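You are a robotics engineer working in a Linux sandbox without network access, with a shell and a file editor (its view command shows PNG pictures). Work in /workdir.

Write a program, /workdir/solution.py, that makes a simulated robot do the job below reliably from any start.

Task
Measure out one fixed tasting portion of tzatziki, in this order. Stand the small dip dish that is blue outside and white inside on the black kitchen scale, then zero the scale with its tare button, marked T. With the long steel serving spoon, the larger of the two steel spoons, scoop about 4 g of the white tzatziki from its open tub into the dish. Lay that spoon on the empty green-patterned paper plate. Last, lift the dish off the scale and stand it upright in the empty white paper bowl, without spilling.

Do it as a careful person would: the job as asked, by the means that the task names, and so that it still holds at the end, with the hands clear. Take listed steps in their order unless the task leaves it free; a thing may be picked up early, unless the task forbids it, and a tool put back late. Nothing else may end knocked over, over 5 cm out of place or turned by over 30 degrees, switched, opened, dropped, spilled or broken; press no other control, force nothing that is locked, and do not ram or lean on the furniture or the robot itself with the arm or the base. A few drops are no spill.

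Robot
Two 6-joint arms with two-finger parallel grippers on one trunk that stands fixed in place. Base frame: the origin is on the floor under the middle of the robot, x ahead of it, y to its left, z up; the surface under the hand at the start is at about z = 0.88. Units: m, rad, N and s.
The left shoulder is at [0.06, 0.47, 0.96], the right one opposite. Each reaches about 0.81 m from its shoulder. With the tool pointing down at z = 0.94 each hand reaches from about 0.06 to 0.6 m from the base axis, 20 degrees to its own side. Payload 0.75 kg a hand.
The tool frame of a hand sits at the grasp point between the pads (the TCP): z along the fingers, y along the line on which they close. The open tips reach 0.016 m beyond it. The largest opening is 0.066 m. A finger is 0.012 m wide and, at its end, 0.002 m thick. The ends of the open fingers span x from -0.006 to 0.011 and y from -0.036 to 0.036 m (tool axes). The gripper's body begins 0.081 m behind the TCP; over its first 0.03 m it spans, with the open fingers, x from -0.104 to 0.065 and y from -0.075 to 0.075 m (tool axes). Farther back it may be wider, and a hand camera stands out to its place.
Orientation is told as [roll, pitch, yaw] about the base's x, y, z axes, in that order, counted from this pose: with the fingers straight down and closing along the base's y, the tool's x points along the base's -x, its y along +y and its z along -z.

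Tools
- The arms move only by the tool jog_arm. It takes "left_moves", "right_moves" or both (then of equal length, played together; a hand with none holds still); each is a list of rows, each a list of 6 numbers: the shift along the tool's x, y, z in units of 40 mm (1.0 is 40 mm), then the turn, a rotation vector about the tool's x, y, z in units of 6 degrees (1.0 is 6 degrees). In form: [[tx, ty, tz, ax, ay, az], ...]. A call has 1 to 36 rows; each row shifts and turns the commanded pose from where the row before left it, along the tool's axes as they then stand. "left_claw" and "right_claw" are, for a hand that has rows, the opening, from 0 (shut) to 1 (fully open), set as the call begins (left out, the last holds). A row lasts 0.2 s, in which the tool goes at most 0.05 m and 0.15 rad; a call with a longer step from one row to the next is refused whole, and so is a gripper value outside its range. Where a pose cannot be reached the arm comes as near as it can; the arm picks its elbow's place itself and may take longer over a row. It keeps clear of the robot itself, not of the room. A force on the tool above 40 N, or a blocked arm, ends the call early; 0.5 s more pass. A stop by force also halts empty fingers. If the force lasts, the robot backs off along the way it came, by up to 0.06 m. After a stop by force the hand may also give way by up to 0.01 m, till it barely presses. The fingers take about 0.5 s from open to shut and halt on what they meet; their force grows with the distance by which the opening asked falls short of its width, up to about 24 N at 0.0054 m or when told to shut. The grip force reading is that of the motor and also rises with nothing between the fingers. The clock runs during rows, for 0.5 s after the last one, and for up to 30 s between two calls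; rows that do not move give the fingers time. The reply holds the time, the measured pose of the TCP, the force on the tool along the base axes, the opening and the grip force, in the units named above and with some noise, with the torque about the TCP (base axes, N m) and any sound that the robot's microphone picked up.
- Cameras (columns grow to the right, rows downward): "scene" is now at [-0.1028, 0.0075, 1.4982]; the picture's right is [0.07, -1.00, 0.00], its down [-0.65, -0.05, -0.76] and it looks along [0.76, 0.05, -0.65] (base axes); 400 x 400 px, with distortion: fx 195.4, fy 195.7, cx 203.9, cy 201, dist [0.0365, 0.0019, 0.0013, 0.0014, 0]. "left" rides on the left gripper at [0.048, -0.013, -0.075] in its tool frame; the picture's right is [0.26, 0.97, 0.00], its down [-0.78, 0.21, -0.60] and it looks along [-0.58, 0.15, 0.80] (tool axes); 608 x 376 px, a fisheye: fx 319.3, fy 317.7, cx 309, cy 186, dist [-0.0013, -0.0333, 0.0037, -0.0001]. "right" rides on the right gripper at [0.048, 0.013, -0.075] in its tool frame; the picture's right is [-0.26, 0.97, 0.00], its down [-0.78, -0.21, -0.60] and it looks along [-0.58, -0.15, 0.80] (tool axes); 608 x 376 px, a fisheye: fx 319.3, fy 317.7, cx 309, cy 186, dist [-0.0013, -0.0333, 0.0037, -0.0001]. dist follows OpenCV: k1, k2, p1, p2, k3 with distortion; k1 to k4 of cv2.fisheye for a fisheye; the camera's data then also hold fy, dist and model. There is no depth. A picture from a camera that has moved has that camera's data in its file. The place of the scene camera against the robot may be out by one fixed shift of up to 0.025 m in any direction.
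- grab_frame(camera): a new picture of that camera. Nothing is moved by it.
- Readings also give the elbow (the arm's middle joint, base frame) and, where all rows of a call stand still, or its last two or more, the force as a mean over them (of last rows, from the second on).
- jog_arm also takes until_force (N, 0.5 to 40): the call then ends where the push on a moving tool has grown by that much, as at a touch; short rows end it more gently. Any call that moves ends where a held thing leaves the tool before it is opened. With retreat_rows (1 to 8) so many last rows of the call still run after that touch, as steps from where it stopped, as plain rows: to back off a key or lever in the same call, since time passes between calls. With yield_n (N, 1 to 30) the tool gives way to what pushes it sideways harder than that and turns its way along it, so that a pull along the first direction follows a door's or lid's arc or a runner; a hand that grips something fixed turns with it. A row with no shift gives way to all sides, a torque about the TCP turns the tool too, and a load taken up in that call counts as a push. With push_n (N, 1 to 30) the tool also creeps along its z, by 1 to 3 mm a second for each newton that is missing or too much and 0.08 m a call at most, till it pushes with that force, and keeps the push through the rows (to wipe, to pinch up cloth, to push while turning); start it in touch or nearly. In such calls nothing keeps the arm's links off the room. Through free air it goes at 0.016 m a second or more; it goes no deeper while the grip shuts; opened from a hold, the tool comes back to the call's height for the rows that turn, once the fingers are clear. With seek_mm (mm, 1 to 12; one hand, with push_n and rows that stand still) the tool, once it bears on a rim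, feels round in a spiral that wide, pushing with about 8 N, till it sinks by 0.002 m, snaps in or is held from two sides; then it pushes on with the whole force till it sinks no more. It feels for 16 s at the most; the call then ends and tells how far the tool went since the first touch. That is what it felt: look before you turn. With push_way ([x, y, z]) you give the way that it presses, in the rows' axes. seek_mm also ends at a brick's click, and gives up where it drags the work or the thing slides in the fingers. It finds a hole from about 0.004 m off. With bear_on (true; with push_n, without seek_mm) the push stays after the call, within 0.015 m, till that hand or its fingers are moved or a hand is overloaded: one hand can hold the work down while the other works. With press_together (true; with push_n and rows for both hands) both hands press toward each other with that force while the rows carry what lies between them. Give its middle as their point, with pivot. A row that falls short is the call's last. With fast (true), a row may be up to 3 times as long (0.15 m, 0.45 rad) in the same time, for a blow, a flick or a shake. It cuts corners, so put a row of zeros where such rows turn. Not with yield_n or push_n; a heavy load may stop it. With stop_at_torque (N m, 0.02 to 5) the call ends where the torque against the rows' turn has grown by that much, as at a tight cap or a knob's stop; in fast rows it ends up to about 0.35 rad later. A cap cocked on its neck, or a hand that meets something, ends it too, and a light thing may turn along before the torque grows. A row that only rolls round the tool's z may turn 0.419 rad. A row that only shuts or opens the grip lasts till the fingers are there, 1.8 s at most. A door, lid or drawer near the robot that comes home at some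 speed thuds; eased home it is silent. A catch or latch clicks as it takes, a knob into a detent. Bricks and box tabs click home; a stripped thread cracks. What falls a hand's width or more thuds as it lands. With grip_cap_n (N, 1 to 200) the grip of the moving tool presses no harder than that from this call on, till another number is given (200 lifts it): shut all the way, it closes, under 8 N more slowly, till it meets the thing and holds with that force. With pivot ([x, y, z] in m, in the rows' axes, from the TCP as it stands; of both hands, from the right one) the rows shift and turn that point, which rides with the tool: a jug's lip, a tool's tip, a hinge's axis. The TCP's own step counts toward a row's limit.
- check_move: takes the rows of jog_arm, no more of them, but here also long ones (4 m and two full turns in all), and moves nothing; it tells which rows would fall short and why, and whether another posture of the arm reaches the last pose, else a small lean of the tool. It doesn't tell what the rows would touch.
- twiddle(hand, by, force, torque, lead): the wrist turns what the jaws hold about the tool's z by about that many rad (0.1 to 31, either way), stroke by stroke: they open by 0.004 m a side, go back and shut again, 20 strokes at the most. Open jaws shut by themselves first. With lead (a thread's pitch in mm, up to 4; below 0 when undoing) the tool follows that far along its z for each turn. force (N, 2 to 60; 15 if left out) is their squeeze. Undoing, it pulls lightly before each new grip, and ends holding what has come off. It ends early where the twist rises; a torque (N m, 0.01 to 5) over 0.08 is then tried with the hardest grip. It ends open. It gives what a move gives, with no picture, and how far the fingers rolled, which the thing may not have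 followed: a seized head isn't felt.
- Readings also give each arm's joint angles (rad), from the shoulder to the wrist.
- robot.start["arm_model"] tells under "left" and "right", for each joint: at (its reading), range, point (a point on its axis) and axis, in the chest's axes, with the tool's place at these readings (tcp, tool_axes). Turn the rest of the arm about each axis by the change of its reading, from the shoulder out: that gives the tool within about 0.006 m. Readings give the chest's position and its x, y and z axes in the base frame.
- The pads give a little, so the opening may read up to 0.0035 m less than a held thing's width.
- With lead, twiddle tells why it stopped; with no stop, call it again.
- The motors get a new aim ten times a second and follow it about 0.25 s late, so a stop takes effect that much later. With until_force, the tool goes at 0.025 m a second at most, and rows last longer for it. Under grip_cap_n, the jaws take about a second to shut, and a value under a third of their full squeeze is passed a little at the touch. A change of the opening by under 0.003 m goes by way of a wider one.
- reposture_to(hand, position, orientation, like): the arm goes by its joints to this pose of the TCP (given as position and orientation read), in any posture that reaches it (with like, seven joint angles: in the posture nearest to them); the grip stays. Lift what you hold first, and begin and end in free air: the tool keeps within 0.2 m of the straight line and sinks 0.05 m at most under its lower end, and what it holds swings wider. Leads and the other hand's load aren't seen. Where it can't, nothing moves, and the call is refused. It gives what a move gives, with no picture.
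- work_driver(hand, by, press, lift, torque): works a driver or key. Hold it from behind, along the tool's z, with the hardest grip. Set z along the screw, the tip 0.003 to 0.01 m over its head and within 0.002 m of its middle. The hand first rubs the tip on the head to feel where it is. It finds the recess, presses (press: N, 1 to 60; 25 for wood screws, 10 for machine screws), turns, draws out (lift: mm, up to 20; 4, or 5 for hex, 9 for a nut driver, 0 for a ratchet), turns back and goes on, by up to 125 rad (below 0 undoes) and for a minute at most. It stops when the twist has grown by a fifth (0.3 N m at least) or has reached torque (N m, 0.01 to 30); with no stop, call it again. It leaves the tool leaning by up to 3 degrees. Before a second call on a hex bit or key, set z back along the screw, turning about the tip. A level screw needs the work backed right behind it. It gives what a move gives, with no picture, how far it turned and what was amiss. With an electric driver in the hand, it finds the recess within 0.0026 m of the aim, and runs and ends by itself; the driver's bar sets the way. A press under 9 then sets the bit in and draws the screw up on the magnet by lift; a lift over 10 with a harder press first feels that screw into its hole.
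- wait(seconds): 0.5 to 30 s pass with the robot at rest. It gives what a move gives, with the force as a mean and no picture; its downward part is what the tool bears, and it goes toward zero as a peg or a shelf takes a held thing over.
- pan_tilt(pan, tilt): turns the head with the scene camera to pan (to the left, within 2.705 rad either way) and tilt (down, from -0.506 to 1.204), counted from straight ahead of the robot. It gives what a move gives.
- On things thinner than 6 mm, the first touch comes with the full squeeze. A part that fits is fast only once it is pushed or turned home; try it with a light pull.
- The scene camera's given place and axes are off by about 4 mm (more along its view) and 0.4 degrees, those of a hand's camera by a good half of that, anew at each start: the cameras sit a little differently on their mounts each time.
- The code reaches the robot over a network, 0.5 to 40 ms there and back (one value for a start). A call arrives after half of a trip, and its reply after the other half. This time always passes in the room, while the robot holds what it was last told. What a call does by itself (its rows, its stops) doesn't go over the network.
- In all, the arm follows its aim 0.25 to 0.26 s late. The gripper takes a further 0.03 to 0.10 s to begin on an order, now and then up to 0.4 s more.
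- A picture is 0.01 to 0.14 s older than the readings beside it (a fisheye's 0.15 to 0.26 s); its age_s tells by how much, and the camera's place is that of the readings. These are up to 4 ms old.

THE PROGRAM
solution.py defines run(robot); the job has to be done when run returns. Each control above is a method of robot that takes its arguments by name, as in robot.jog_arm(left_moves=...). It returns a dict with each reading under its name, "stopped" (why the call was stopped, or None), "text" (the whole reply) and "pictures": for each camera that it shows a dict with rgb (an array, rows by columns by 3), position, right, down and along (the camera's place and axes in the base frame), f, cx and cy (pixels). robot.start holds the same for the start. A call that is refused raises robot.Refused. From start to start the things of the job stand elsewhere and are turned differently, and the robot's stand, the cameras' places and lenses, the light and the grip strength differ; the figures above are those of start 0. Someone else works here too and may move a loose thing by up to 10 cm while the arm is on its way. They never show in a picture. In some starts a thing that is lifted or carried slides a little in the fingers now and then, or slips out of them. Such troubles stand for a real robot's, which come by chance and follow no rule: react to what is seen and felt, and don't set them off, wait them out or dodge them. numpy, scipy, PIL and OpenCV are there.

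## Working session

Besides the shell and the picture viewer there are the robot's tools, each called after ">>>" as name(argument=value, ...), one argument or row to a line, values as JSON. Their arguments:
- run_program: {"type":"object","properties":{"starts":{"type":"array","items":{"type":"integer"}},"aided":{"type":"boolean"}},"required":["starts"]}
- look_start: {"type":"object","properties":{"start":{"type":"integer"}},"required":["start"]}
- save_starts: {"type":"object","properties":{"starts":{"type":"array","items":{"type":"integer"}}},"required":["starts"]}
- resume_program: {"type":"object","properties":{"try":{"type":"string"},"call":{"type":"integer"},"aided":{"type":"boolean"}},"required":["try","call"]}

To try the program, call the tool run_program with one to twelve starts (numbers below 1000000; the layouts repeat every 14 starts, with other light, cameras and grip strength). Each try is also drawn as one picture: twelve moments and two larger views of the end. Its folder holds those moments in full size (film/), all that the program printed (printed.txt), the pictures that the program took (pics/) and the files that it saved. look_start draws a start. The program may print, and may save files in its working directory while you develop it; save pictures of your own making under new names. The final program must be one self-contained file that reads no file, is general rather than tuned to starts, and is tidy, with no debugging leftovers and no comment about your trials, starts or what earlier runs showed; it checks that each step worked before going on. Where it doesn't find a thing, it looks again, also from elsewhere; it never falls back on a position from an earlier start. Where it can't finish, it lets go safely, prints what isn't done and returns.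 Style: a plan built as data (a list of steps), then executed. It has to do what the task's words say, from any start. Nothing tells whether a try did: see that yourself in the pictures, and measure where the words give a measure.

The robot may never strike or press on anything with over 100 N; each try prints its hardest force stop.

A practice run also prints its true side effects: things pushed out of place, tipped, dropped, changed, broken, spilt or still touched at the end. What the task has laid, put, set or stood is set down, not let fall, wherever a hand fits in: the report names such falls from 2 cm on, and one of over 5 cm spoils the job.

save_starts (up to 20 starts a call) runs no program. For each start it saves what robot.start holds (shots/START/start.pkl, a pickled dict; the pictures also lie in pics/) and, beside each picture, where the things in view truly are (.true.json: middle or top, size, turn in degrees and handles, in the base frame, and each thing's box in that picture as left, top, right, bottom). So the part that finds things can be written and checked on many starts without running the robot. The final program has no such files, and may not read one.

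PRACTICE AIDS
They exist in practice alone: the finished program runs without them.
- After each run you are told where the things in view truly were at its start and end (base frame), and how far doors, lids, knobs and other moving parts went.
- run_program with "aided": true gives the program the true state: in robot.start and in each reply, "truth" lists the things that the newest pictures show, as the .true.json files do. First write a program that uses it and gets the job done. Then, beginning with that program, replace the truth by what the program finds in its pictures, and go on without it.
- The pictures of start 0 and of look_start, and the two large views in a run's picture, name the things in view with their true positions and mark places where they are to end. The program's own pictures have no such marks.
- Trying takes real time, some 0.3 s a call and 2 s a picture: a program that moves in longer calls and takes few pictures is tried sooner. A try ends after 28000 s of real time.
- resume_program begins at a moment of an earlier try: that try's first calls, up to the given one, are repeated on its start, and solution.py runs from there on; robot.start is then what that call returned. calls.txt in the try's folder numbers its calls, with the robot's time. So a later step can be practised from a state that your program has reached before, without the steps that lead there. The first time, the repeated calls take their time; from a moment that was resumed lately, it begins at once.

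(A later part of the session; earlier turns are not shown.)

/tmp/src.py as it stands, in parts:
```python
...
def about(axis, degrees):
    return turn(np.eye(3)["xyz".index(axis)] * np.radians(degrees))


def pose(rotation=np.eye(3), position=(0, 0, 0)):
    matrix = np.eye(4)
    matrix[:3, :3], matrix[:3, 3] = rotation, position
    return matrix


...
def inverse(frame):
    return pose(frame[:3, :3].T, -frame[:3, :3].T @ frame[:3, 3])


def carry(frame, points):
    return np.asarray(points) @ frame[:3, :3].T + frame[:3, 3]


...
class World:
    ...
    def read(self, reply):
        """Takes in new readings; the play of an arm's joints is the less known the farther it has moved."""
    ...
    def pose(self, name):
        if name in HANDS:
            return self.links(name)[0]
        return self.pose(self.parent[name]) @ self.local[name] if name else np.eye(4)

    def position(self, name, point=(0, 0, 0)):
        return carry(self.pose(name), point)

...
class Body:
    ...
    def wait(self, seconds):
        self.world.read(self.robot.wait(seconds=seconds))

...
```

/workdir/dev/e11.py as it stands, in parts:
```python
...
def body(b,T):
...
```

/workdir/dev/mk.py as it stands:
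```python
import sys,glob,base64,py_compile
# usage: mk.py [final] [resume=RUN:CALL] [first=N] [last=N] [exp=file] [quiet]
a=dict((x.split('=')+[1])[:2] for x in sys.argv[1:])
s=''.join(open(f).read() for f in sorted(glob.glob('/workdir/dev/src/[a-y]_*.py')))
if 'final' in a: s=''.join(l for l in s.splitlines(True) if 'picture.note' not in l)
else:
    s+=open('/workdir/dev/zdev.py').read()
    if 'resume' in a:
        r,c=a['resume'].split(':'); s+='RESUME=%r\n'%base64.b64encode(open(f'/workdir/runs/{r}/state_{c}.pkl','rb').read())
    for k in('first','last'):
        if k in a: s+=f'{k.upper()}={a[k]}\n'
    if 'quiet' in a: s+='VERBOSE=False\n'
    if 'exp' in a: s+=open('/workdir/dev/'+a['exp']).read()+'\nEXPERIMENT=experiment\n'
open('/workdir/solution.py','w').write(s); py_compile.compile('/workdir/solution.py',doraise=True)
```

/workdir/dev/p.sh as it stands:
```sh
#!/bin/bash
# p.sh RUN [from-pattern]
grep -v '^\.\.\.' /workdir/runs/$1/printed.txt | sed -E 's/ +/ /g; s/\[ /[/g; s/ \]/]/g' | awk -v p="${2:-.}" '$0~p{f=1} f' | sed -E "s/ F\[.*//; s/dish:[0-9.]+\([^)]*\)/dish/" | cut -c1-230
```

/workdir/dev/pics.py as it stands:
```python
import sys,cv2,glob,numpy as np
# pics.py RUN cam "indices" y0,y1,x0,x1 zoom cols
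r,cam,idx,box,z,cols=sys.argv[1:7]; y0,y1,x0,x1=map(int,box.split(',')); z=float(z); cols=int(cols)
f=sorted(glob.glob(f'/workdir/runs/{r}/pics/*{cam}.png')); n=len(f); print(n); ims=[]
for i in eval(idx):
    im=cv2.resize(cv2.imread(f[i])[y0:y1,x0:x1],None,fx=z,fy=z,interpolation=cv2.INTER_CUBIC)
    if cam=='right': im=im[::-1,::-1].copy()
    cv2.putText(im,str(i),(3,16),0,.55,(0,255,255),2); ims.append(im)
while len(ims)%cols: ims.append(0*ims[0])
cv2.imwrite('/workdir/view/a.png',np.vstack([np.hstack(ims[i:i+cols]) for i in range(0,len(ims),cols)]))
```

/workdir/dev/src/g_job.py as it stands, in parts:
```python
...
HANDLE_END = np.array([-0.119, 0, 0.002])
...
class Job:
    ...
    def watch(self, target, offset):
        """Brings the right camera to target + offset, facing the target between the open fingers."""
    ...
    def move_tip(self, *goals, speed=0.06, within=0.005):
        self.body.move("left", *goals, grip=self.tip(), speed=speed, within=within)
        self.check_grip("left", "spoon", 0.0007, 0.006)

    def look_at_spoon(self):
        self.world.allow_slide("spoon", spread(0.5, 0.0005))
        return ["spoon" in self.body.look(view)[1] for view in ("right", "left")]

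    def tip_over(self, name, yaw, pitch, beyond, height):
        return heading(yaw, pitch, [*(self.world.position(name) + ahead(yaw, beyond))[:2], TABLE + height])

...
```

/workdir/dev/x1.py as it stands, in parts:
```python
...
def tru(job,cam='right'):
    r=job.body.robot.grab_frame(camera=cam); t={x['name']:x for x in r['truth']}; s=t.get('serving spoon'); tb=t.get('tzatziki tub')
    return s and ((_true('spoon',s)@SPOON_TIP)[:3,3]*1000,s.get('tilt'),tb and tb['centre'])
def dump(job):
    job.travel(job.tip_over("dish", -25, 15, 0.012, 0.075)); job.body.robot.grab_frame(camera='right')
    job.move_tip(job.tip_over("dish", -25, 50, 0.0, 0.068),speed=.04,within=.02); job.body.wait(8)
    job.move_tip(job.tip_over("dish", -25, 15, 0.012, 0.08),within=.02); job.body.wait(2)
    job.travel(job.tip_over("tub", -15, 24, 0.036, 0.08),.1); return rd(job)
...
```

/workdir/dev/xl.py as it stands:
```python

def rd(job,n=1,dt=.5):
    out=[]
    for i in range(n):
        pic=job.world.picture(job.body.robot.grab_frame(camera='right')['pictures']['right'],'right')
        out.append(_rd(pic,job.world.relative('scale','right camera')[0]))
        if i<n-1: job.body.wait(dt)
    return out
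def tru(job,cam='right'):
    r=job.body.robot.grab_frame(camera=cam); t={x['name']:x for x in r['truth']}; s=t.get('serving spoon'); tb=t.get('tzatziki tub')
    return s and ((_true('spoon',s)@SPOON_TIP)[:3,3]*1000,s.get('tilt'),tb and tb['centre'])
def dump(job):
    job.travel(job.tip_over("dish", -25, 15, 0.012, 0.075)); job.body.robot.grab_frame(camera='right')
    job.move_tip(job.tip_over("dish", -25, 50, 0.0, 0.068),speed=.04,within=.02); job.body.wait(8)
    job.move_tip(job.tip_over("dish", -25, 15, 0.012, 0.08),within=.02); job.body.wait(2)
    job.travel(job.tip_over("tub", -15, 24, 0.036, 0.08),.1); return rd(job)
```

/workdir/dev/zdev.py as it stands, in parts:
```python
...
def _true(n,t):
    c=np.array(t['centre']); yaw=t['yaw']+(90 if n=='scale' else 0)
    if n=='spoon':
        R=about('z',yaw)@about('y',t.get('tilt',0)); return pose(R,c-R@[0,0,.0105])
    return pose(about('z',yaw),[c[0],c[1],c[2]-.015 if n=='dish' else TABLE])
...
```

View /workdir/view/a.png

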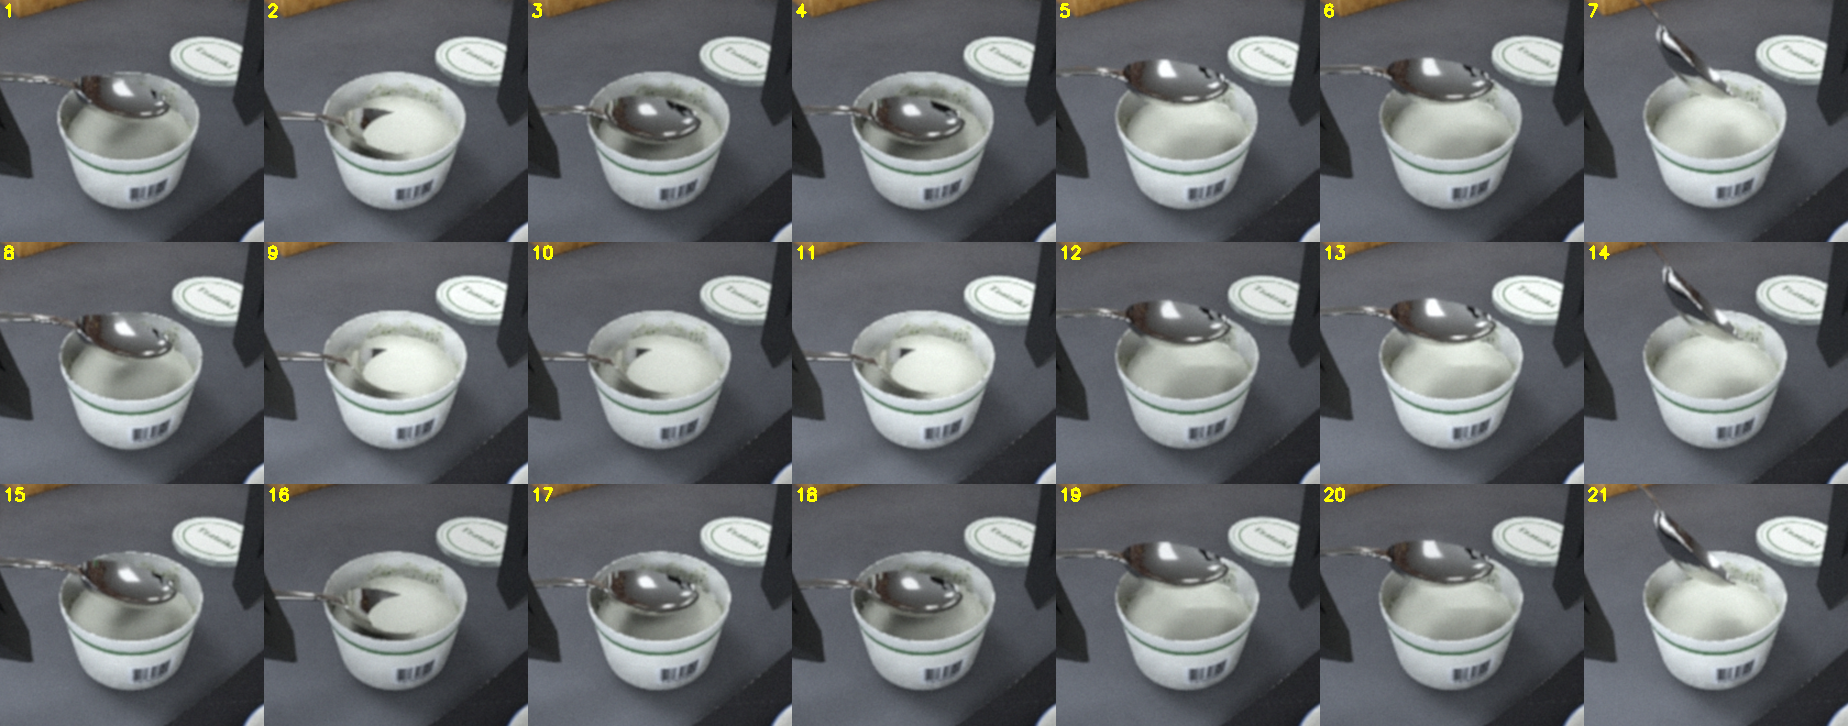

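```bash
cd /workdir/dev; cat xl.py > x1.py; cat >> x1.py <<'E'
def experiment(job):
    def T(p,z,x=.034,yaw=-15,roll=0): return job.tip_over("tub", yaw, p, x, z)@pose(about('x',roll))
    def snap(tag): print('SNAP',tag,job.body.robot.time,tru(job))
    M=lambda *g,s=.025,w=.02: job.move_tip(*g,speed=s,within=w)
    def done(n,**k):
        snap(n); M(T(55,.07,.01),s=.05); job.body.wait(6); M(T(26,.08),s=.05)
    M(T(26,.07,yaw=-45),w=.004); M(T(26,.033,yaw=-45)); job.body.wait(2); M(T(20,.055,yaw=-45)); done('yaw')
    M(T(26,.06),w=.004); M(T(26,.033)); job.body.wait(2); M(T(20,.075),s=.15); done('fast')
    M(T(26,.06),w=.004); M(T(26,.033)); job.body.wait(2); M(T(20,.055),s=.004); done('slow')
    M(T(36,.06,.012),w=.004); M(T(36,.028,.012),T(30,.027,.03),T(22,.036,.042),T(16,.058,.044)); done('sweep')
    M(T(26,.06,roll=15),w=.004); M(T(26,.033,roll=15)); job.body.wait(2); M(T(20,.055)); done('roll')
    M(T(26,.06),w=.004); M(T(26,.033),s=.003); job.body.wait(2); M(T(20,.055)); done('slowdown')
    M(T(26,.06),w=.004); M(T(26,.033),s=.15); M(T(20,.055)); done('fastdown')
    M(T(26,.06),w=.004); M(T(26,.033),T(14,.04,.04)); job.body.wait(2); snap('rim'); M(T(14,.06,.04)); done('rim')
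E
python3 mk.py resume=029_start1:71 exp=x1.py quiet
```

```text
(no output)
```

>>> resume_program(
  try="029_start1",
  call=71,
  aided=true,
)

```text
start 1: the program ran to its end; ended at 104 s after 6 calls; force stops 0; side effects: serving spoon is still touched; serving spoon does not stay where it was left; picture: runs/030_start1/film.png
truly, at the start (base frame, m): dip dish middle [0.302, -0.028, 0.895], turned 179.0 degrees; kitchen scale pan top [0.498, -0.15, 0.898], turned -90.0 degrees; kitchen scale tare button middle [0.394, -0.205, 0.899], slid to -0.0 (shut 0.0, open 0.002); serving spoon middle [0.315, 0.133, 0.89], turned 0.0 degrees; tzatziki tub middle [0.496, 0.02, 0.914], turned 97.0 degrees; paper plate middle [0.371, 0.425, 0.891], turned -17.0 degrees; paper bowl middle [0.31, -0.29, 0.901], turned -90.0 degrees; kitchen scale middle [0.48, -0.15, 0.889], turned -90.0 degrees
truly, at the end (base frame, m): dip dish middle [0.497, -0.15, 0.913], turned 179.0 degrees; kitchen scale pan top [0.498, -0.15, 0.898], turned -90.0 degrees; kitchen scale tare button middle [0.394, -0.205, 0.899], slid to -0.0 (shut 0.0, open 0.002); serving spoon middle [0.428, 0.087, 0.974], turned -46.0 degrees; tzatziki tub middle [0.496, 0.02, 0.914], turned 97.0 degrees; paper plate middle [0.371, 0.425, 0.891], turned -17.0 degrees; paper bowl middle [0.312, -0.32, 0.901], turned -89.0 degrees; kitchen scale middle [0.48, -0.15, 0.889], turned -90.0 degrees; tzatziki tub lid middle [0.7, 0.1, 0.885], turned -90.0 degrees
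truly, parts that move: kitchen scale tare button slides from 0 (shut) to 2 (open) mm: -0 at the start, -0 to -0 on the way, -0 at the end
ution.py", line 1197, in move
    c=self.robot.calls; _move(self,hand,*goals,grip=grip,**k); m=twist_between(goals[-1],self.world.pose(hand)@grip); r=self.robot.last
                        ~~~~~^^^^^^^^^^^^^^^^^^^^^^^^^^^^^^^^
  File "solution.py", line 767, in move
    self.glide(hand, goals, grip, speed)
    ~~~~~~~~~~^^^^^^^^^^^^^^^^^^^^^^^^^^
  File "solution.py", line 763, in glide
    self.play(hand, rows + [[0] * 6])
    ~~~~~~~~~^^^^^^^^^^^^^^^^^^^^^^^^
  File "solution.py", line 741, in play
    raise Trouble(f"the {hand} arm fell short")
<run_path>.Trouble: the left arm fell short
..............................................................................................................................................................................................................................................................................................................................................................................................................................................................................................................................................................................................................................................................................................................................................................................................................................................................................................................................................................................................................................................................................................................................................................................................................................................................................................................................................................................................................................................................................................................................................................................................................................................................................................................................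..............................................................................................................................................................................................................................................
```

```bash
cd /workdir/dev; ./p.sh 030_start1 | grep -v "^ L"; python3 pics.py 030_start1 right "range(0,n)" 40,260,190,430 1.4 5
```

```text
Traceback (most recent call last):
 File "solution.py", line 1235, in run
 if EXPERIMENT: return EXPERIMENT(job)
 ~~~~~~~~~~^^^^^
 File "solution.py", line 1267, in experiment
 M(T(26,.07,yaw=-45),w=.004); M(T(26,.033,yaw=-45)); job.body.wait(2); M(T(20,.055,yaw=-45)); done('yaw')
 ~^^^^^^^^^^^^^^^^^^^^
 File "solution.py", line 1264, in <lambda>
 M=lambda *g,s=.025,w=.02: job.move_tip(*g,speed=s,within=w)
 ~~~~~~~~~~~~^^^^^^^^^^^^^^^^^^^^^
 File "solution.py", line 1046, in move_tip
 self.body.move("left", *goals, grip=self.tip(), speed=speed, within=within)
 ~~~~~~~~~~~~~~^^^^^^^^^^^^^^^^^^^^^^^^^^^^^^^^^^^^^^^^^^^^^^^^^^^^^^^^^^^^^
 File "solution.py", line 1197, in move
 c=self.robot.calls; _move(self,hand,*goals,grip=grip,**k); m=twist_between(goals[-1],self.world.pose(hand)@grip); r=self.robot.last
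 ~~~~~^^^^^^^^^^^^^^^^^^^^^^^^^^^^^^^^
 File "solution.py", line 767, in move
 self.glide(hand, goals, grip, speed)
 ~~~~~~~~~~^^^^^^^^^^^^^^^^^^^^^^^^^^
 File "solution.py", line 763, in glide
 self.play(hand, rows + [[0] * 6])
 ~~~~~~~~~^^^^^^^^^^^^^^^^^^^^^^^^
 File "solution.py", line 741, in play
 raise Trouble(f"the {hand} arm fell short")
<run_path>.Trouble: the left arm fell short
0Traceback (most recent call last):
  File "/workdir/dev/pics.py", line 10, in <module>
    cv2.imwrite('/workdir/view/a.png',np.vstack([np.hstack(ims[i:i+cols]) for i in range(0,len(ims),cols)]))
                                      ~~~~~~~~~^^^^^^^^^^^^^^^^^^^^^^^^^^^^^^^^^^^^^^^^^^^^^^^^^^^^^^^^^^^^
    return _nx.concatenate(arrs, 0, dtype=dtype, casting=casting)
           ~~~~~~~~~~~~~~~^^^^^^^^^^^^^^^^^^^^^^^^^^^^^^^^^^^^^^^
ValueError: need at least one array to concatenate
```

```bash
cd /workdir/dev; python3 - <<'E'
s=open('x1.py').read(); L=s.splitlines(True)
i=[k for k,l in enumerate(L) if 'yaw=-45' in l][0]; l=L.pop(i).replace('-45','-33'); L.append(l); open('x1.py','w').write(''.join(L))
E
python3 mk.py resume=029_start1:71 exp=x1.py quiet
```

```text
(no output)
```

>>> resume_program(
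  try="029_start1",
  call=71,
  aided=true,
)

```text
start 1: the program ran to its end; ended at 279 s after 57 calls; force stops 0; side effects: none; picture: runs/031_start1/film.png
truly, at the start (base frame, m): dip dish middle [0.302, -0.028, 0.895], turned 179.0 degrees; kitchen scale pan top [0.498, -0.15, 0.898], turned -90.0 degrees; kitchen scale tare button middle [0.394, -0.205, 0.899], slid to -0.0 (shut 0.0, open 0.002); serving spoon middle [0.315, 0.133, 0.89], turned 0.0 degrees; tzatziki tub middle [0.496, 0.02, 0.914], turned 97.0 degrees; paper plate middle [0.371, 0.425, 0.891], turned -17.0 degrees; paper bowl middle [0.31, -0.29, 0.901], turned -90.0 degrees; kitchen scale middle [0.48, -0.15, 0.889], turned -90.0 degrees
truly, at the end (base frame, m): dip dish middle [0.497, -0.15, 0.913], turned 179.0 degrees; kitchen scale pan top [0.498, -0.15, 0.898], turned -90.0 degrees; kitchen scale tare button middle [0.394, -0.205, 0.899], slid to -0.0 (shut 0.0, open 0.002); serving spoon middle [0.41, -0.02, 0.941], turned 38.0 degrees; tzatziki tub middle [0.495, 0.02, 0.914], turned 97.0 degrees; paper plate middle [0.371, 0.425, 0.891], turned -17.0 degrees; paper bowl middle [0.312, -0.32, 0.901], turned -89.0 degrees; kitchen scale middle [0.48, -0.15, 0.889], turned -90.0 degrees; tzatziki tub lid middle [0.7, 0.1, 0.885], turned -90.0 degrees
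truly, parts that move: kitchen scale tare button slides from 0 (shut) to 2 (open) mm: -0 at the start, -0 to -0 on the way, -0 at the end
self.world.pose(hand)@grip); r=self.robot.last
                        ~~~~~^^^^^^^^^^^^^^^^^^^^^^^^^^^^^^^^
  File "solution.py", line 767, in move
    self.glide(hand, goals, grip, speed)
    ~~~~~~~~~~^^^^^^^^^^^^^^^^^^^^^^^^^^
  File "solution.py", line 763, in glide
    self.play(hand, rows + [[0] * 6])
    ~~~~~~~~~^^^^^^^^^^^^^^^^^^^^^^^^
  File "solution.py", line 737, in play
    raise Trouble(f"the {hand} arm stopped: {reply['stopped']}")
<run_path>.Trouble: the left arm stopped: stopped in row 18 (left hand): the held thing left the tool; the commanded pose is now the measured one
..............................................................................................................................................................................................................................................................................................................................................................................................................................................................................................................................................................................................................................................................................................................................................................................................................................................................................................................................................................................................................................................................................................................................................................................................................................................................................................................................................................................................................................................................................................................................................................................................................................................................................................................................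..............................................................................................................................................................................................................................................
```

```bash
cd /workdir/dev; ./p.sh 031_start1 | grep -v "^ L" | head -14; python3 pics.py 031_start1 right "range(0,n)" 40,260,190,430 1.4 5
```

```text
SNAP fast 93.9 (array([524.6, 10.8, 955.6]), 20, [0.496, 0.02, 0.914])
SNAP slow 125.9 (array([528.2, 16. , 934.6]), 20, [0.496, 0.02, 0.914])
SNAP sweep 152.6 (array([539. , 10.2, 946.8]), 15, [0.496, 0.02, 0.914])
SNAP roll 182.1 (array([525.2, 11. , 933.6]), 20, [0.496, 0.02, 0.914])
SNAP slowdown 215.2 (array([528.3, 15.3, 935.6]), 20, [0.496, 0.02, 0.914])
SNAP fastdown 236.1 (array([528.9, 15.2, 935.8]), 19, [0.496, 0.02, 0.914])
SNAP rim 261.0 (array([536.3, 13.4, 927.7]), 12, [0.496, 0.02, 0.914])
SNAP rim 262.5 (array([531.5, 12.6, 932.1]), 14, [0.496, 0.02, 0.914])
 STOPPED 128 stopped in row 18 (left hand): the held thing left the tool; the commanded pose is now the measured one
Traceback (most recent call last):
 File "solution.py", line 1235, in run
 if EXPERIMENT: return EXPERIMENT(job)
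 ~~~~~~~~~~^^^^^
 File "solution.py", line 1273, in experiment
8
```

View /workdir/view/a.png

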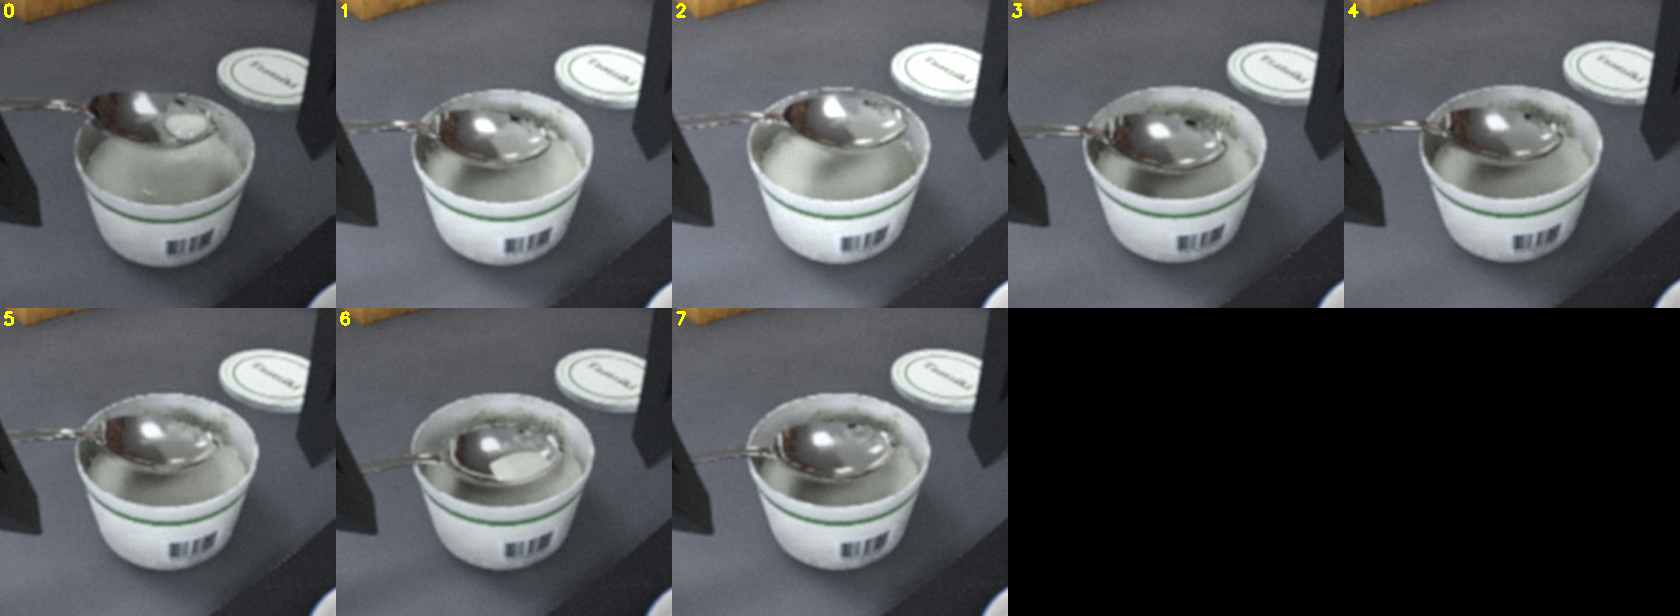

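```bash
cd /workdir/dev; cat >> xl.py <<'E'
def inhand(job,cam='right'):
    r=job.body.robot.grab_frame(camera=cam); t={x['name']:x for x in r['truth']}; s=t.get('serving spoon')
    if not s: return
    S=inverse(job.world.pose('left'))@_true('spoon',s); E=job.world.local['spoon']
    return 'true',carry(S,HANDLE_END)*1000,'est',carry(E,HANDLE_END)*1000,'w',job.world.opening['left']
E
cat xl.py > x1.py; cat >> x1.py <<'E'
def experiment(job):
    def T(p,z,x=.034,yaw=-15,roll=0): return job.tip_over("tub", yaw, p, x, z)@pose(about('x',roll))
    M=lambda *g,s=.025,w=.02: job.move_tip(*g,speed=s,within=w)
    for name,p,z,s in [('A',28,.028,.04),('B',28,.028,.06),('C',28,.028,.1),('D',28,.028,.15),('E',24,.034,.06),('F',24,.034,.1)]:
        M(T(p,.06),w=.004); job.look_at_spoon(); M(T(p,z),w=.006); job.body.wait(1); t=tru(job)
        M(T(18,.058),s=s); job.body.wait(1); M(T(16,.09)); job.body.wait(3)
        print('RES',name,p,z,s,t,dump(job),inhand(job))
E
python3 mk.py resume=026_start1:68 exp=x1.py quiet
```

```text
(no output)
```

>>> resume_program(
  try="026_start1",
  call=68,
  aided=true,
)

```text
start 1: the program ran to its end; ended at 408 s after 214 calls; force stops 0; side effects: serving spoon is still touched; serving spoon does not stay where it was left; picture: runs/032_start1/film.png
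truly, at the start (base frame, m): dip dish middle [0.302, -0.028, 0.895], turned 179.0 degrees; kitchen scale pan top [0.498, -0.15, 0.898], turned -90.0 degrees; kitchen scale tare button middle [0.394, -0.205, 0.899], slid to -0.0 (shut 0.0, open 0.002); serving spoon middle [0.315, 0.133, 0.89], turned 0.0 degrees; tzatziki tub middle [0.496, 0.02, 0.914], turned 97.0 degrees; paper plate middle [0.371, 0.425, 0.891], turned -17.0 degrees; paper bowl middle [0.31, -0.29, 0.901], turned -90.0 degrees; kitchen scale middle [0.48, -0.15, 0.889], turned -90.0 degrees
truly, at the end (base frame, m): dip dish middle [0.497, -0.15, 0.913], turned 179.0 degrees; kitchen scale pan top [0.498, -0.15, 0.898], turned -90.0 degrees; kitchen scale tare button middle [0.394, -0.205, 0.899], slid to -0.0 (shut 0.0, open 0.002); serving spoon middle [0.408, 0.046, 1.009], turned -16.0 degrees; tzatziki tub middle [0.496, 0.02, 0.914], turned 98.0 degrees; paper plate middle [0.371, 0.425, 0.891], turned -17.0 degrees; paper bowl middle [0.312, -0.32, 0.901], turned -89.0 degrees; kitchen scale middle [0.48, -0.15, 0.889], turned -90.0 degrees; tzatziki tub lid middle [0.7, 0.1, 0.885], turned -90.0 degrees
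truly, parts that move: kitchen scale tare button slides from 0 (shut) to 2 (open) mm: -0 at the start, -0 to -0 on the way, -0 at the end
 spoon:0.86(tip[ 2.5  1.5 -1.4] yaw1.1 pitch15.8/15)
  L57 c275 t402 left dish:1.00([0.2 0.6 0.1] tilt0/0) scale:0.71 spoon:0.64(tip[ 1.7  0.7 -1.4] yaw1.1 pitch16.0/15)
  L58 c278 t406 right [plate 0.3] tub:0.95 dish:1.00([0.2 0.6 0.1] tilt0/0) scale:0.90 spoon:0.68(tip[-0.3 -3.2 -0.5] yaw0.0 pitch23.7/23)
  L59 c279 t406 left tub:1.00 dish:1.00([0.2 0.6 0.1] tilt0/0) [scale 0.3] spoon:0.82(tip[ 0.3 -1.6 -0.3] yaw0.2 pitch23.9/23)
RES F 24 0.034 0.1 (array([525.3,  11.8, 913.8]), 24, [0.496, 0.02, 0.914]) [0] ('true', array([-4.6, -0.3, -2.6]), 'est', array([-9.1,  2.8,  2.8]), 'w', 0.0015)
..............................................................................................................................................................................................................................................................................................................................................................................................................................................................................................................................................................................................................................................................................................................................................................................................................................................................................................................................................................................................................................................................................................................................................................................................................................................................................................................................................................................................................................................................................................................................................................................................................................................................................................................................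..............................................................................................................................................................................................................................................
```

```bash
cd /workdir/dev; ./p.sh 032_start1 | grep -v "^ L" | head -14
```

```text
RES A 28 0.028 0.04 (array([527.8, 11.4, 910.3]), 27, [0.496, 0.02, 0.914]) [0] ('true', array([1.8, -0. , -1.2]), 'est', array([-1.5, 3. , 1.2]), 'w', 0.0015)
RES B 28 0.028 0.06 (array([528.8, 13.4, 909.3]), 27, [0.496, 0.02, 0.914]) [0] ('true', array([1.1, -1.7, -1.7]), 'est', array([-3.2, 2.4, 1.6]), 'w', 0.0015)
RES C 28 0.028 0.1 (array([528.2, 11.4, 910.3]), 27, [0.496, 0.02, 0.914]) [0] ('true', array([0.3, 0.2, -3.3]), 'est', array([-4.2, 3.5, 1.6]), 'w', 0.0015)
RES D 28 0.028 0.15 (array([526.2, 13.4, 915.3]), 27, [0.496, 0.02, 0.914]) [0] ('true', array([-6.1, 1.9, -2.4]), 'est', array([-6.9, 2.6, 1.3]), 'w', 0.0015)
RES E 24 0.034 0.06 (array([525.3, 11.8, 915.8]), 24, [0.496, 0.02, 0.914]) [0] ('true', array([-5.9, -1.7, -2.5]), 'est', array([-7.8, 2.8, 1.7]), 'w', 0.0015)
RES F 24 0.034 0.1 (array([525.3, 11.8, 913.8]), 24, [0.496, 0.02, 0.914]) [0] ('true', array([-4.6, -0.3, -2.6]), 'est', array([-9.1, 2.8, 2.8]), 'w', 0.0015)
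```

```bash
cd /workdir/dev; python3 pics.py 032_start1 right "[k*9+j for k in range(6) for j in (1,4,5,6)]" 150,330,200,440 .95 8
```

```text
54
```

View /workdir/view/a.png

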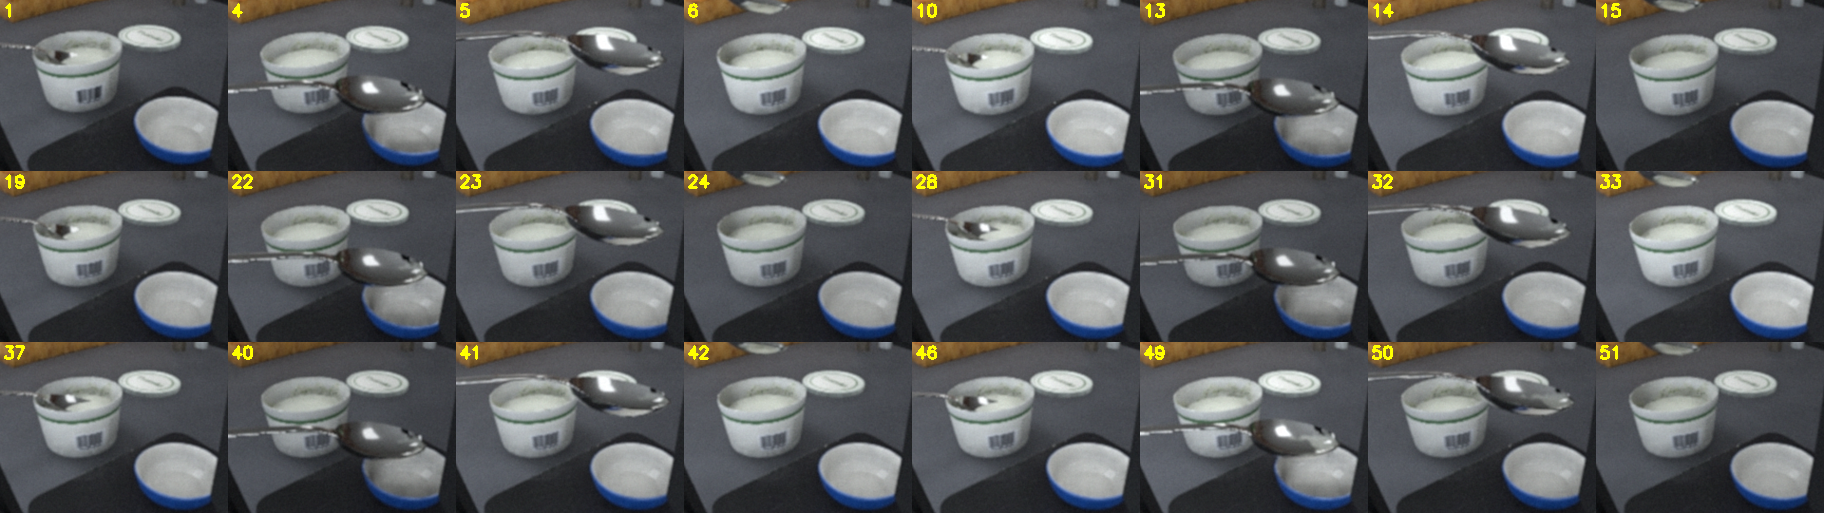

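```bash
cd /workdir/dev; cat xl.py > x1.py; cat >> x1.py <<'E'
def experiment(job):
    def T(p,z,x=.034,yaw=-15,roll=0): return job.tip_over("tub", yaw, p, x, z)@pose(about('x',roll))
    def snap(tag): print('SNAP',tag,job.body.robot.time,tru(job))
    M=lambda *g,s=.025,w=.02: job.move_tip(*g,speed=s,within=w)
    def done(n,**k):
        snap(n); M(T(45,.07,.015),s=.05); job.body.wait(8); M(T(26,.08),s=.05)
    def down(**k): M(T(26,.07,**k),w=.004,s=.05); M(T(26,.031,**k),w=.006); job.body.wait(2)
    down(yaw=-35); M(T(20,.055,yaw=-35)); done('yaw-35')
    down(yaw=35); M(T(20,.055,yaw=35)); done('yaw35')
    down(); M(T(20,.075),s=.15); done('fast as before')
    down(); M(T(26,.075),s=.23); done('fast 1 row')
    down(); M(T(20,.075),s=.1); done('.1')
    down(); M(T(26,.031,.026),T(26,.031,.038),T(26,.031,.026),T(26,.031,.038),T(20,.055),s=.065); done('wiggle')
    down(); M(T(26,.031,roll=10),T(26,.031,roll=-10),T(20,.055),s=.2); done('rollwiggle')
    tub=job.world.position('tub'); job.watch(tub+[0,0,.05],np.array([-.07,-.1,.15])); down(); M(T(20,.055)); done('near')
E
python3 mk.py resume=029_start1:71 exp=x1.py quiet
```

```text
(no output)
```

>>> resume_program(
  try="029_start1",
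  call=71,
  aided=true,
)

```text
start 1: the program ran to its end; ended at 113 s after 8 calls; force stops 0; side effects: serving spoon is still touched; picture: runs/033_start1/film.png
truly, at the start (base frame, m): dip dish middle [0.302, -0.028, 0.895], turned 179.0 degrees; kitchen scale pan top [0.498, -0.15, 0.898], turned -90.0 degrees; kitchen scale tare button middle [0.394, -0.205, 0.899], slid to -0.0 (shut 0.0, open 0.002); serving spoon middle [0.315, 0.133, 0.89], turned 0.0 degrees; tzatziki tub middle [0.496, 0.02, 0.914], turned 97.0 degrees; paper plate middle [0.371, 0.425, 0.891], turned -17.0 degrees; paper bowl middle [0.31, -0.29, 0.901], turned -90.0 degrees; kitchen scale middle [0.48, -0.15, 0.889], turned -90.0 degrees
truly, at the end (base frame, m): dip dish middle [0.497, -0.15, 0.913], turned 179.0 degrees; kitchen scale pan top [0.498, -0.15, 0.898], turned -90.0 degrees; kitchen scale tare button middle [0.394, -0.205, 0.899], slid to -0.0 (shut 0.0, open 0.002); serving spoon middle [0.411, 0.043, 1.02], turned -15.0 degrees; tzatziki tub middle [0.496, 0.02, 0.914], turned 97.0 degrees; paper plate middle [0.371, 0.425, 0.891], turned -17.0 degrees; paper bowl middle [0.312, -0.32, 0.901], turned -89.0 degrees; kitchen scale middle [0.48, -0.15, 0.889], turned -90.0 degrees; tzatziki tub lid middle [0.7, 0.1, 0.885], turned -90.0 degrees
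truly, parts that move: kitchen scale tare button slides from 0 (shut) to 2 (open) mm: -0 at the start, -0 to -0 on the way, -0 at the end
in=within)
    ~~~~~~~~~~~~~~^^^^^^^^^^^^^^^^^^^^^^^^^^^^^^^^^^^^^^^^^^^^^^^^^^^^^^^^^^^^^
  File "solution.py", line 1197, in move
    c=self.robot.calls; _move(self,hand,*goals,grip=grip,**k); m=twist_between(goals[-1],self.world.pose(hand)@grip); r=self.robot.last
                        ~~~~~^^^^^^^^^^^^^^^^^^^^^^^^^^^^^^^^
  File "solution.py", line 767, in move
    self.glide(hand, goals, grip, speed)
    ~~~~~~~~~~^^^^^^^^^^^^^^^^^^^^^^^^^^
  File "solution.py", line 756, in glide
    raise Trouble(f"the {hand} arm can't reach there")
<run_path>.Trouble: the left arm can't reach there
..............................................................................................................................................................................................................................................................................................................................................................................................................................................................................................................................................................................................................................................................................................................................................................................................................................................................................................................................................................................................................................................................................................................................................................................................................................................................................................................................................................................................................................................................................................................................................................................................................................................................................................................................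..............................................................................................................................................................................................................................................
```

```bash
cd /workdir/dev; ./p.sh 033_start1 | grep -v "^ L" | head -14; python3 pics.py 033_start1 right "range(0,n)" 40,260,190,430 1.6 4
```

```text
SNAP yaw-35 97.3 (array([521.2, 1. , 935.6]), 20, [0.496, 0.02, 0.914])
Traceback (most recent call last):
 File "solution.py", line 1235, in run
 if EXPERIMENT: return EXPERIMENT(job)
 ~~~~~~~~~~^^^^^
 File "solution.py", line 1274, in experiment
 down(yaw=35); M(T(20,.055,yaw=35)); done('yaw35')
 ~~~~^^^^^^^^
 File "solution.py", line 1272, in down
 def down(**k): M(T(26,.07,**k),w=.004,s=.05); M(T(26,.031,**k),w=.006); job.body.wait(2)
 ~^^^^^^^^^^^^^^^^^^^^^^^^^^^^
 File "solution.py", line 1269, in <lambda>
 M=lambda *g,s=.025,w=.02: job.move_tip(*g,speed=s,within=w)
 ~~~~~~~~~~~~^^^^^^^^^^^^^^^^^^^^^
1
```

```bash
cd /workdir; ls; ls dev; wc -l dev/src/*.py; cat dev/x1.py; cat dev/xl.py
```

```text
__pycache__
dev
pics
runs
shots
solution.py
start0
view
e1.py
e10.py
e11.py
e12.py
e2.py
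e3.py
e4.py
e5.py
e6.py
e7.py
e8.py
e9.py
fit.py
geo.py
kin.py
lib0.py
lib1.py
mk.py
mk.sh
mk2.sh
off.py
p.sh
pics.py
sheet.py
show.py
src
t1.pkl
t1.py
t2.pkl
t2.py
t3.py
t4.py
u1.py
u2.py
u3.py
u4.py
u5.py
u6.py
u7.py
u8.py
u9.py
v.py
x1.py
xl.py
zdev.py
zoom.py
  103 dev/src/a_base.py
  129 dev/src/b_shapes.py
  183 dev/src/c_picture.py
  229 dev/src/d_world.py
   52 dev/src/e_display.py
  108 dev/src/f_body.py
  349 dev/src/g_job.py
 1153 total

def rd(job,n=1,dt=.5):
    out=[]
    for i in range(n):
        pic=job.world.picture(job.body.robot.grab_frame(camera='right')['pictures']['right'],'right')
        out.append(_rd(pic,job.world.relative('scale','right camera')[0]))
        if i<n-1: job.body.wait(dt)
    return out
def tru(job,cam='right'):
    r=job.body.robot.grab_frame(camera=cam); t={x['name']:x for x in r['truth']}; s=t.get('serving spoon'); tb=t.get('tzatziki tub')
    return s and ((_true('spoon',s)@SPOON_TIP)[:3,3]*1000,s.get('tilt'),tb and tb['centre'])
def dump(job):
    job.travel(job.tip_over("dish", -25, 15, 0.012, 0.075)); job.body.robot.grab_frame(camera='right')
    job.move_tip(job.tip_over("dish", -25, 50, 0.0, 0.068),speed=.04,within=.02); job.body.wait(8)
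    job.move_tip(job.tip_over("dish", -25, 15, 0.012, 0.08),within=.02); job.body.wait(2)
    job.travel(job.tip_over("tub", -15, 24, 0.036, 0.08),.1); return rd(job)
def inhand(job,cam='right'):
    r=job.body.robot.grab_frame(camera=cam); t={x['name']:x for x in r['truth']}; s=t.get('serving spoon')
    if not s: return
    S=inverse(job.world.pose('left'))@_true('spoon',s); E=job.world.local['spoon']
    return 'true',carry(S,HANDLE_END)*1000,'est',carry(E,HANDLE_END)*1000,'w',job.world.opening['left']
def experiment(job):
    def T(p,z,x=.034,yaw=-15,roll=0): return job.tip_over("tub", yaw, p, x, z)@pose(about('x',roll))
    def snap(tag): print('SNAP',tag,job.body.robot.time,tru(job))
    M=lambda *g,s=.025,w=.02: job.move_tip(*g,speed=s,within=w)
    def done(n,**k):
        snap(n); M(T(45,.07,.015),s=.05); job.body.wait(8); M(T(26,.08),s=.05)
    def down(**k): M(T(26,.07,**k),w=.004,s=.05); M(T(26,.031,**k),w=.006); job.body.wait(2)
    down(yaw=-35); M(T(20,.055,yaw=-35)); done('yaw-35')
    down(yaw=35); M(T(20,.055,yaw=35)); done('yaw35')
    down(); M(T(20,.075),s=.15); done('fast as before')
    down(); M(T(26,.075),s=.23); done('fast 1 row')
    down(); M(T(20,.075),s=.1); done('.1')
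    down(); M(T(26,.031,.026),T(26,.031,.038),T(26,.031,.026),T(26,.031,.038),T(20,.055),s=.065); done('wiggle')
    down(); M(T(26,.031,roll=10),T(26,.031,roll=-10),T(20,.055),s=.2); done('rollwiggle')
    tub=job.world.position('tub'); job.watch(tub+[0,0,.05],np.array([-.07,-.1,.15])); down(); M(T(20,.055)); done('near')

def rd(job,n=1,dt=.5):
    out=[]
    for i in range(n):
        pic=job.world.picture(job.body.robot.grab_frame(camera='right')['pictures']['right'],'right')
        out.append(_rd(pic,job.world.relative('scale','right camera')[0]))
        if i<n-1: job.body.wait(dt)
    return out
def tru(job,cam='right'):
    r=job.body.robot.grab_frame(camera=cam); t={x['name']:x for x in r['truth']}; s=t.get('serving spoon'); tb=t.get('tzatziki tub')
    return s and ((_true('spoon',s)@SPOON_TIP)[:3,3]*1000,s.get('tilt'),tb and tb['centre'])
def dump(job):
    job.travel(job.tip_over("dish", -25, 15, 0.012, 0.075)); job.body.robot.grab_frame(camera='right')
    job.move_tip(job.tip_over("dish", -25, 50, 0.0, 0.068),speed=.04,within=.02); job.body.wait(8)
    job.move_tip(job.tip_over("dish", -25, 15, 0.012, 0.08),within=.02); job.body.wait(2)
    job.travel(job.tip_over("tub", -15, 24, 0.036, 0.08),.1); return rd(job)
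def inhand(job,cam='right'):
    r=job.body.robot.grab_frame(camera=cam); t={x['name']:x for x in r['truth']}; s=t.get('serving spoon')
    if not s: return
    S=inverse(job.world.pose('left'))@_true('spoon',s); E=job.world.local['spoon']
    return 'true',carry(S,HANDLE_END)*1000,'est',carry(E,HANDLE_END)*1000,'w',job.world.opening['left']
```

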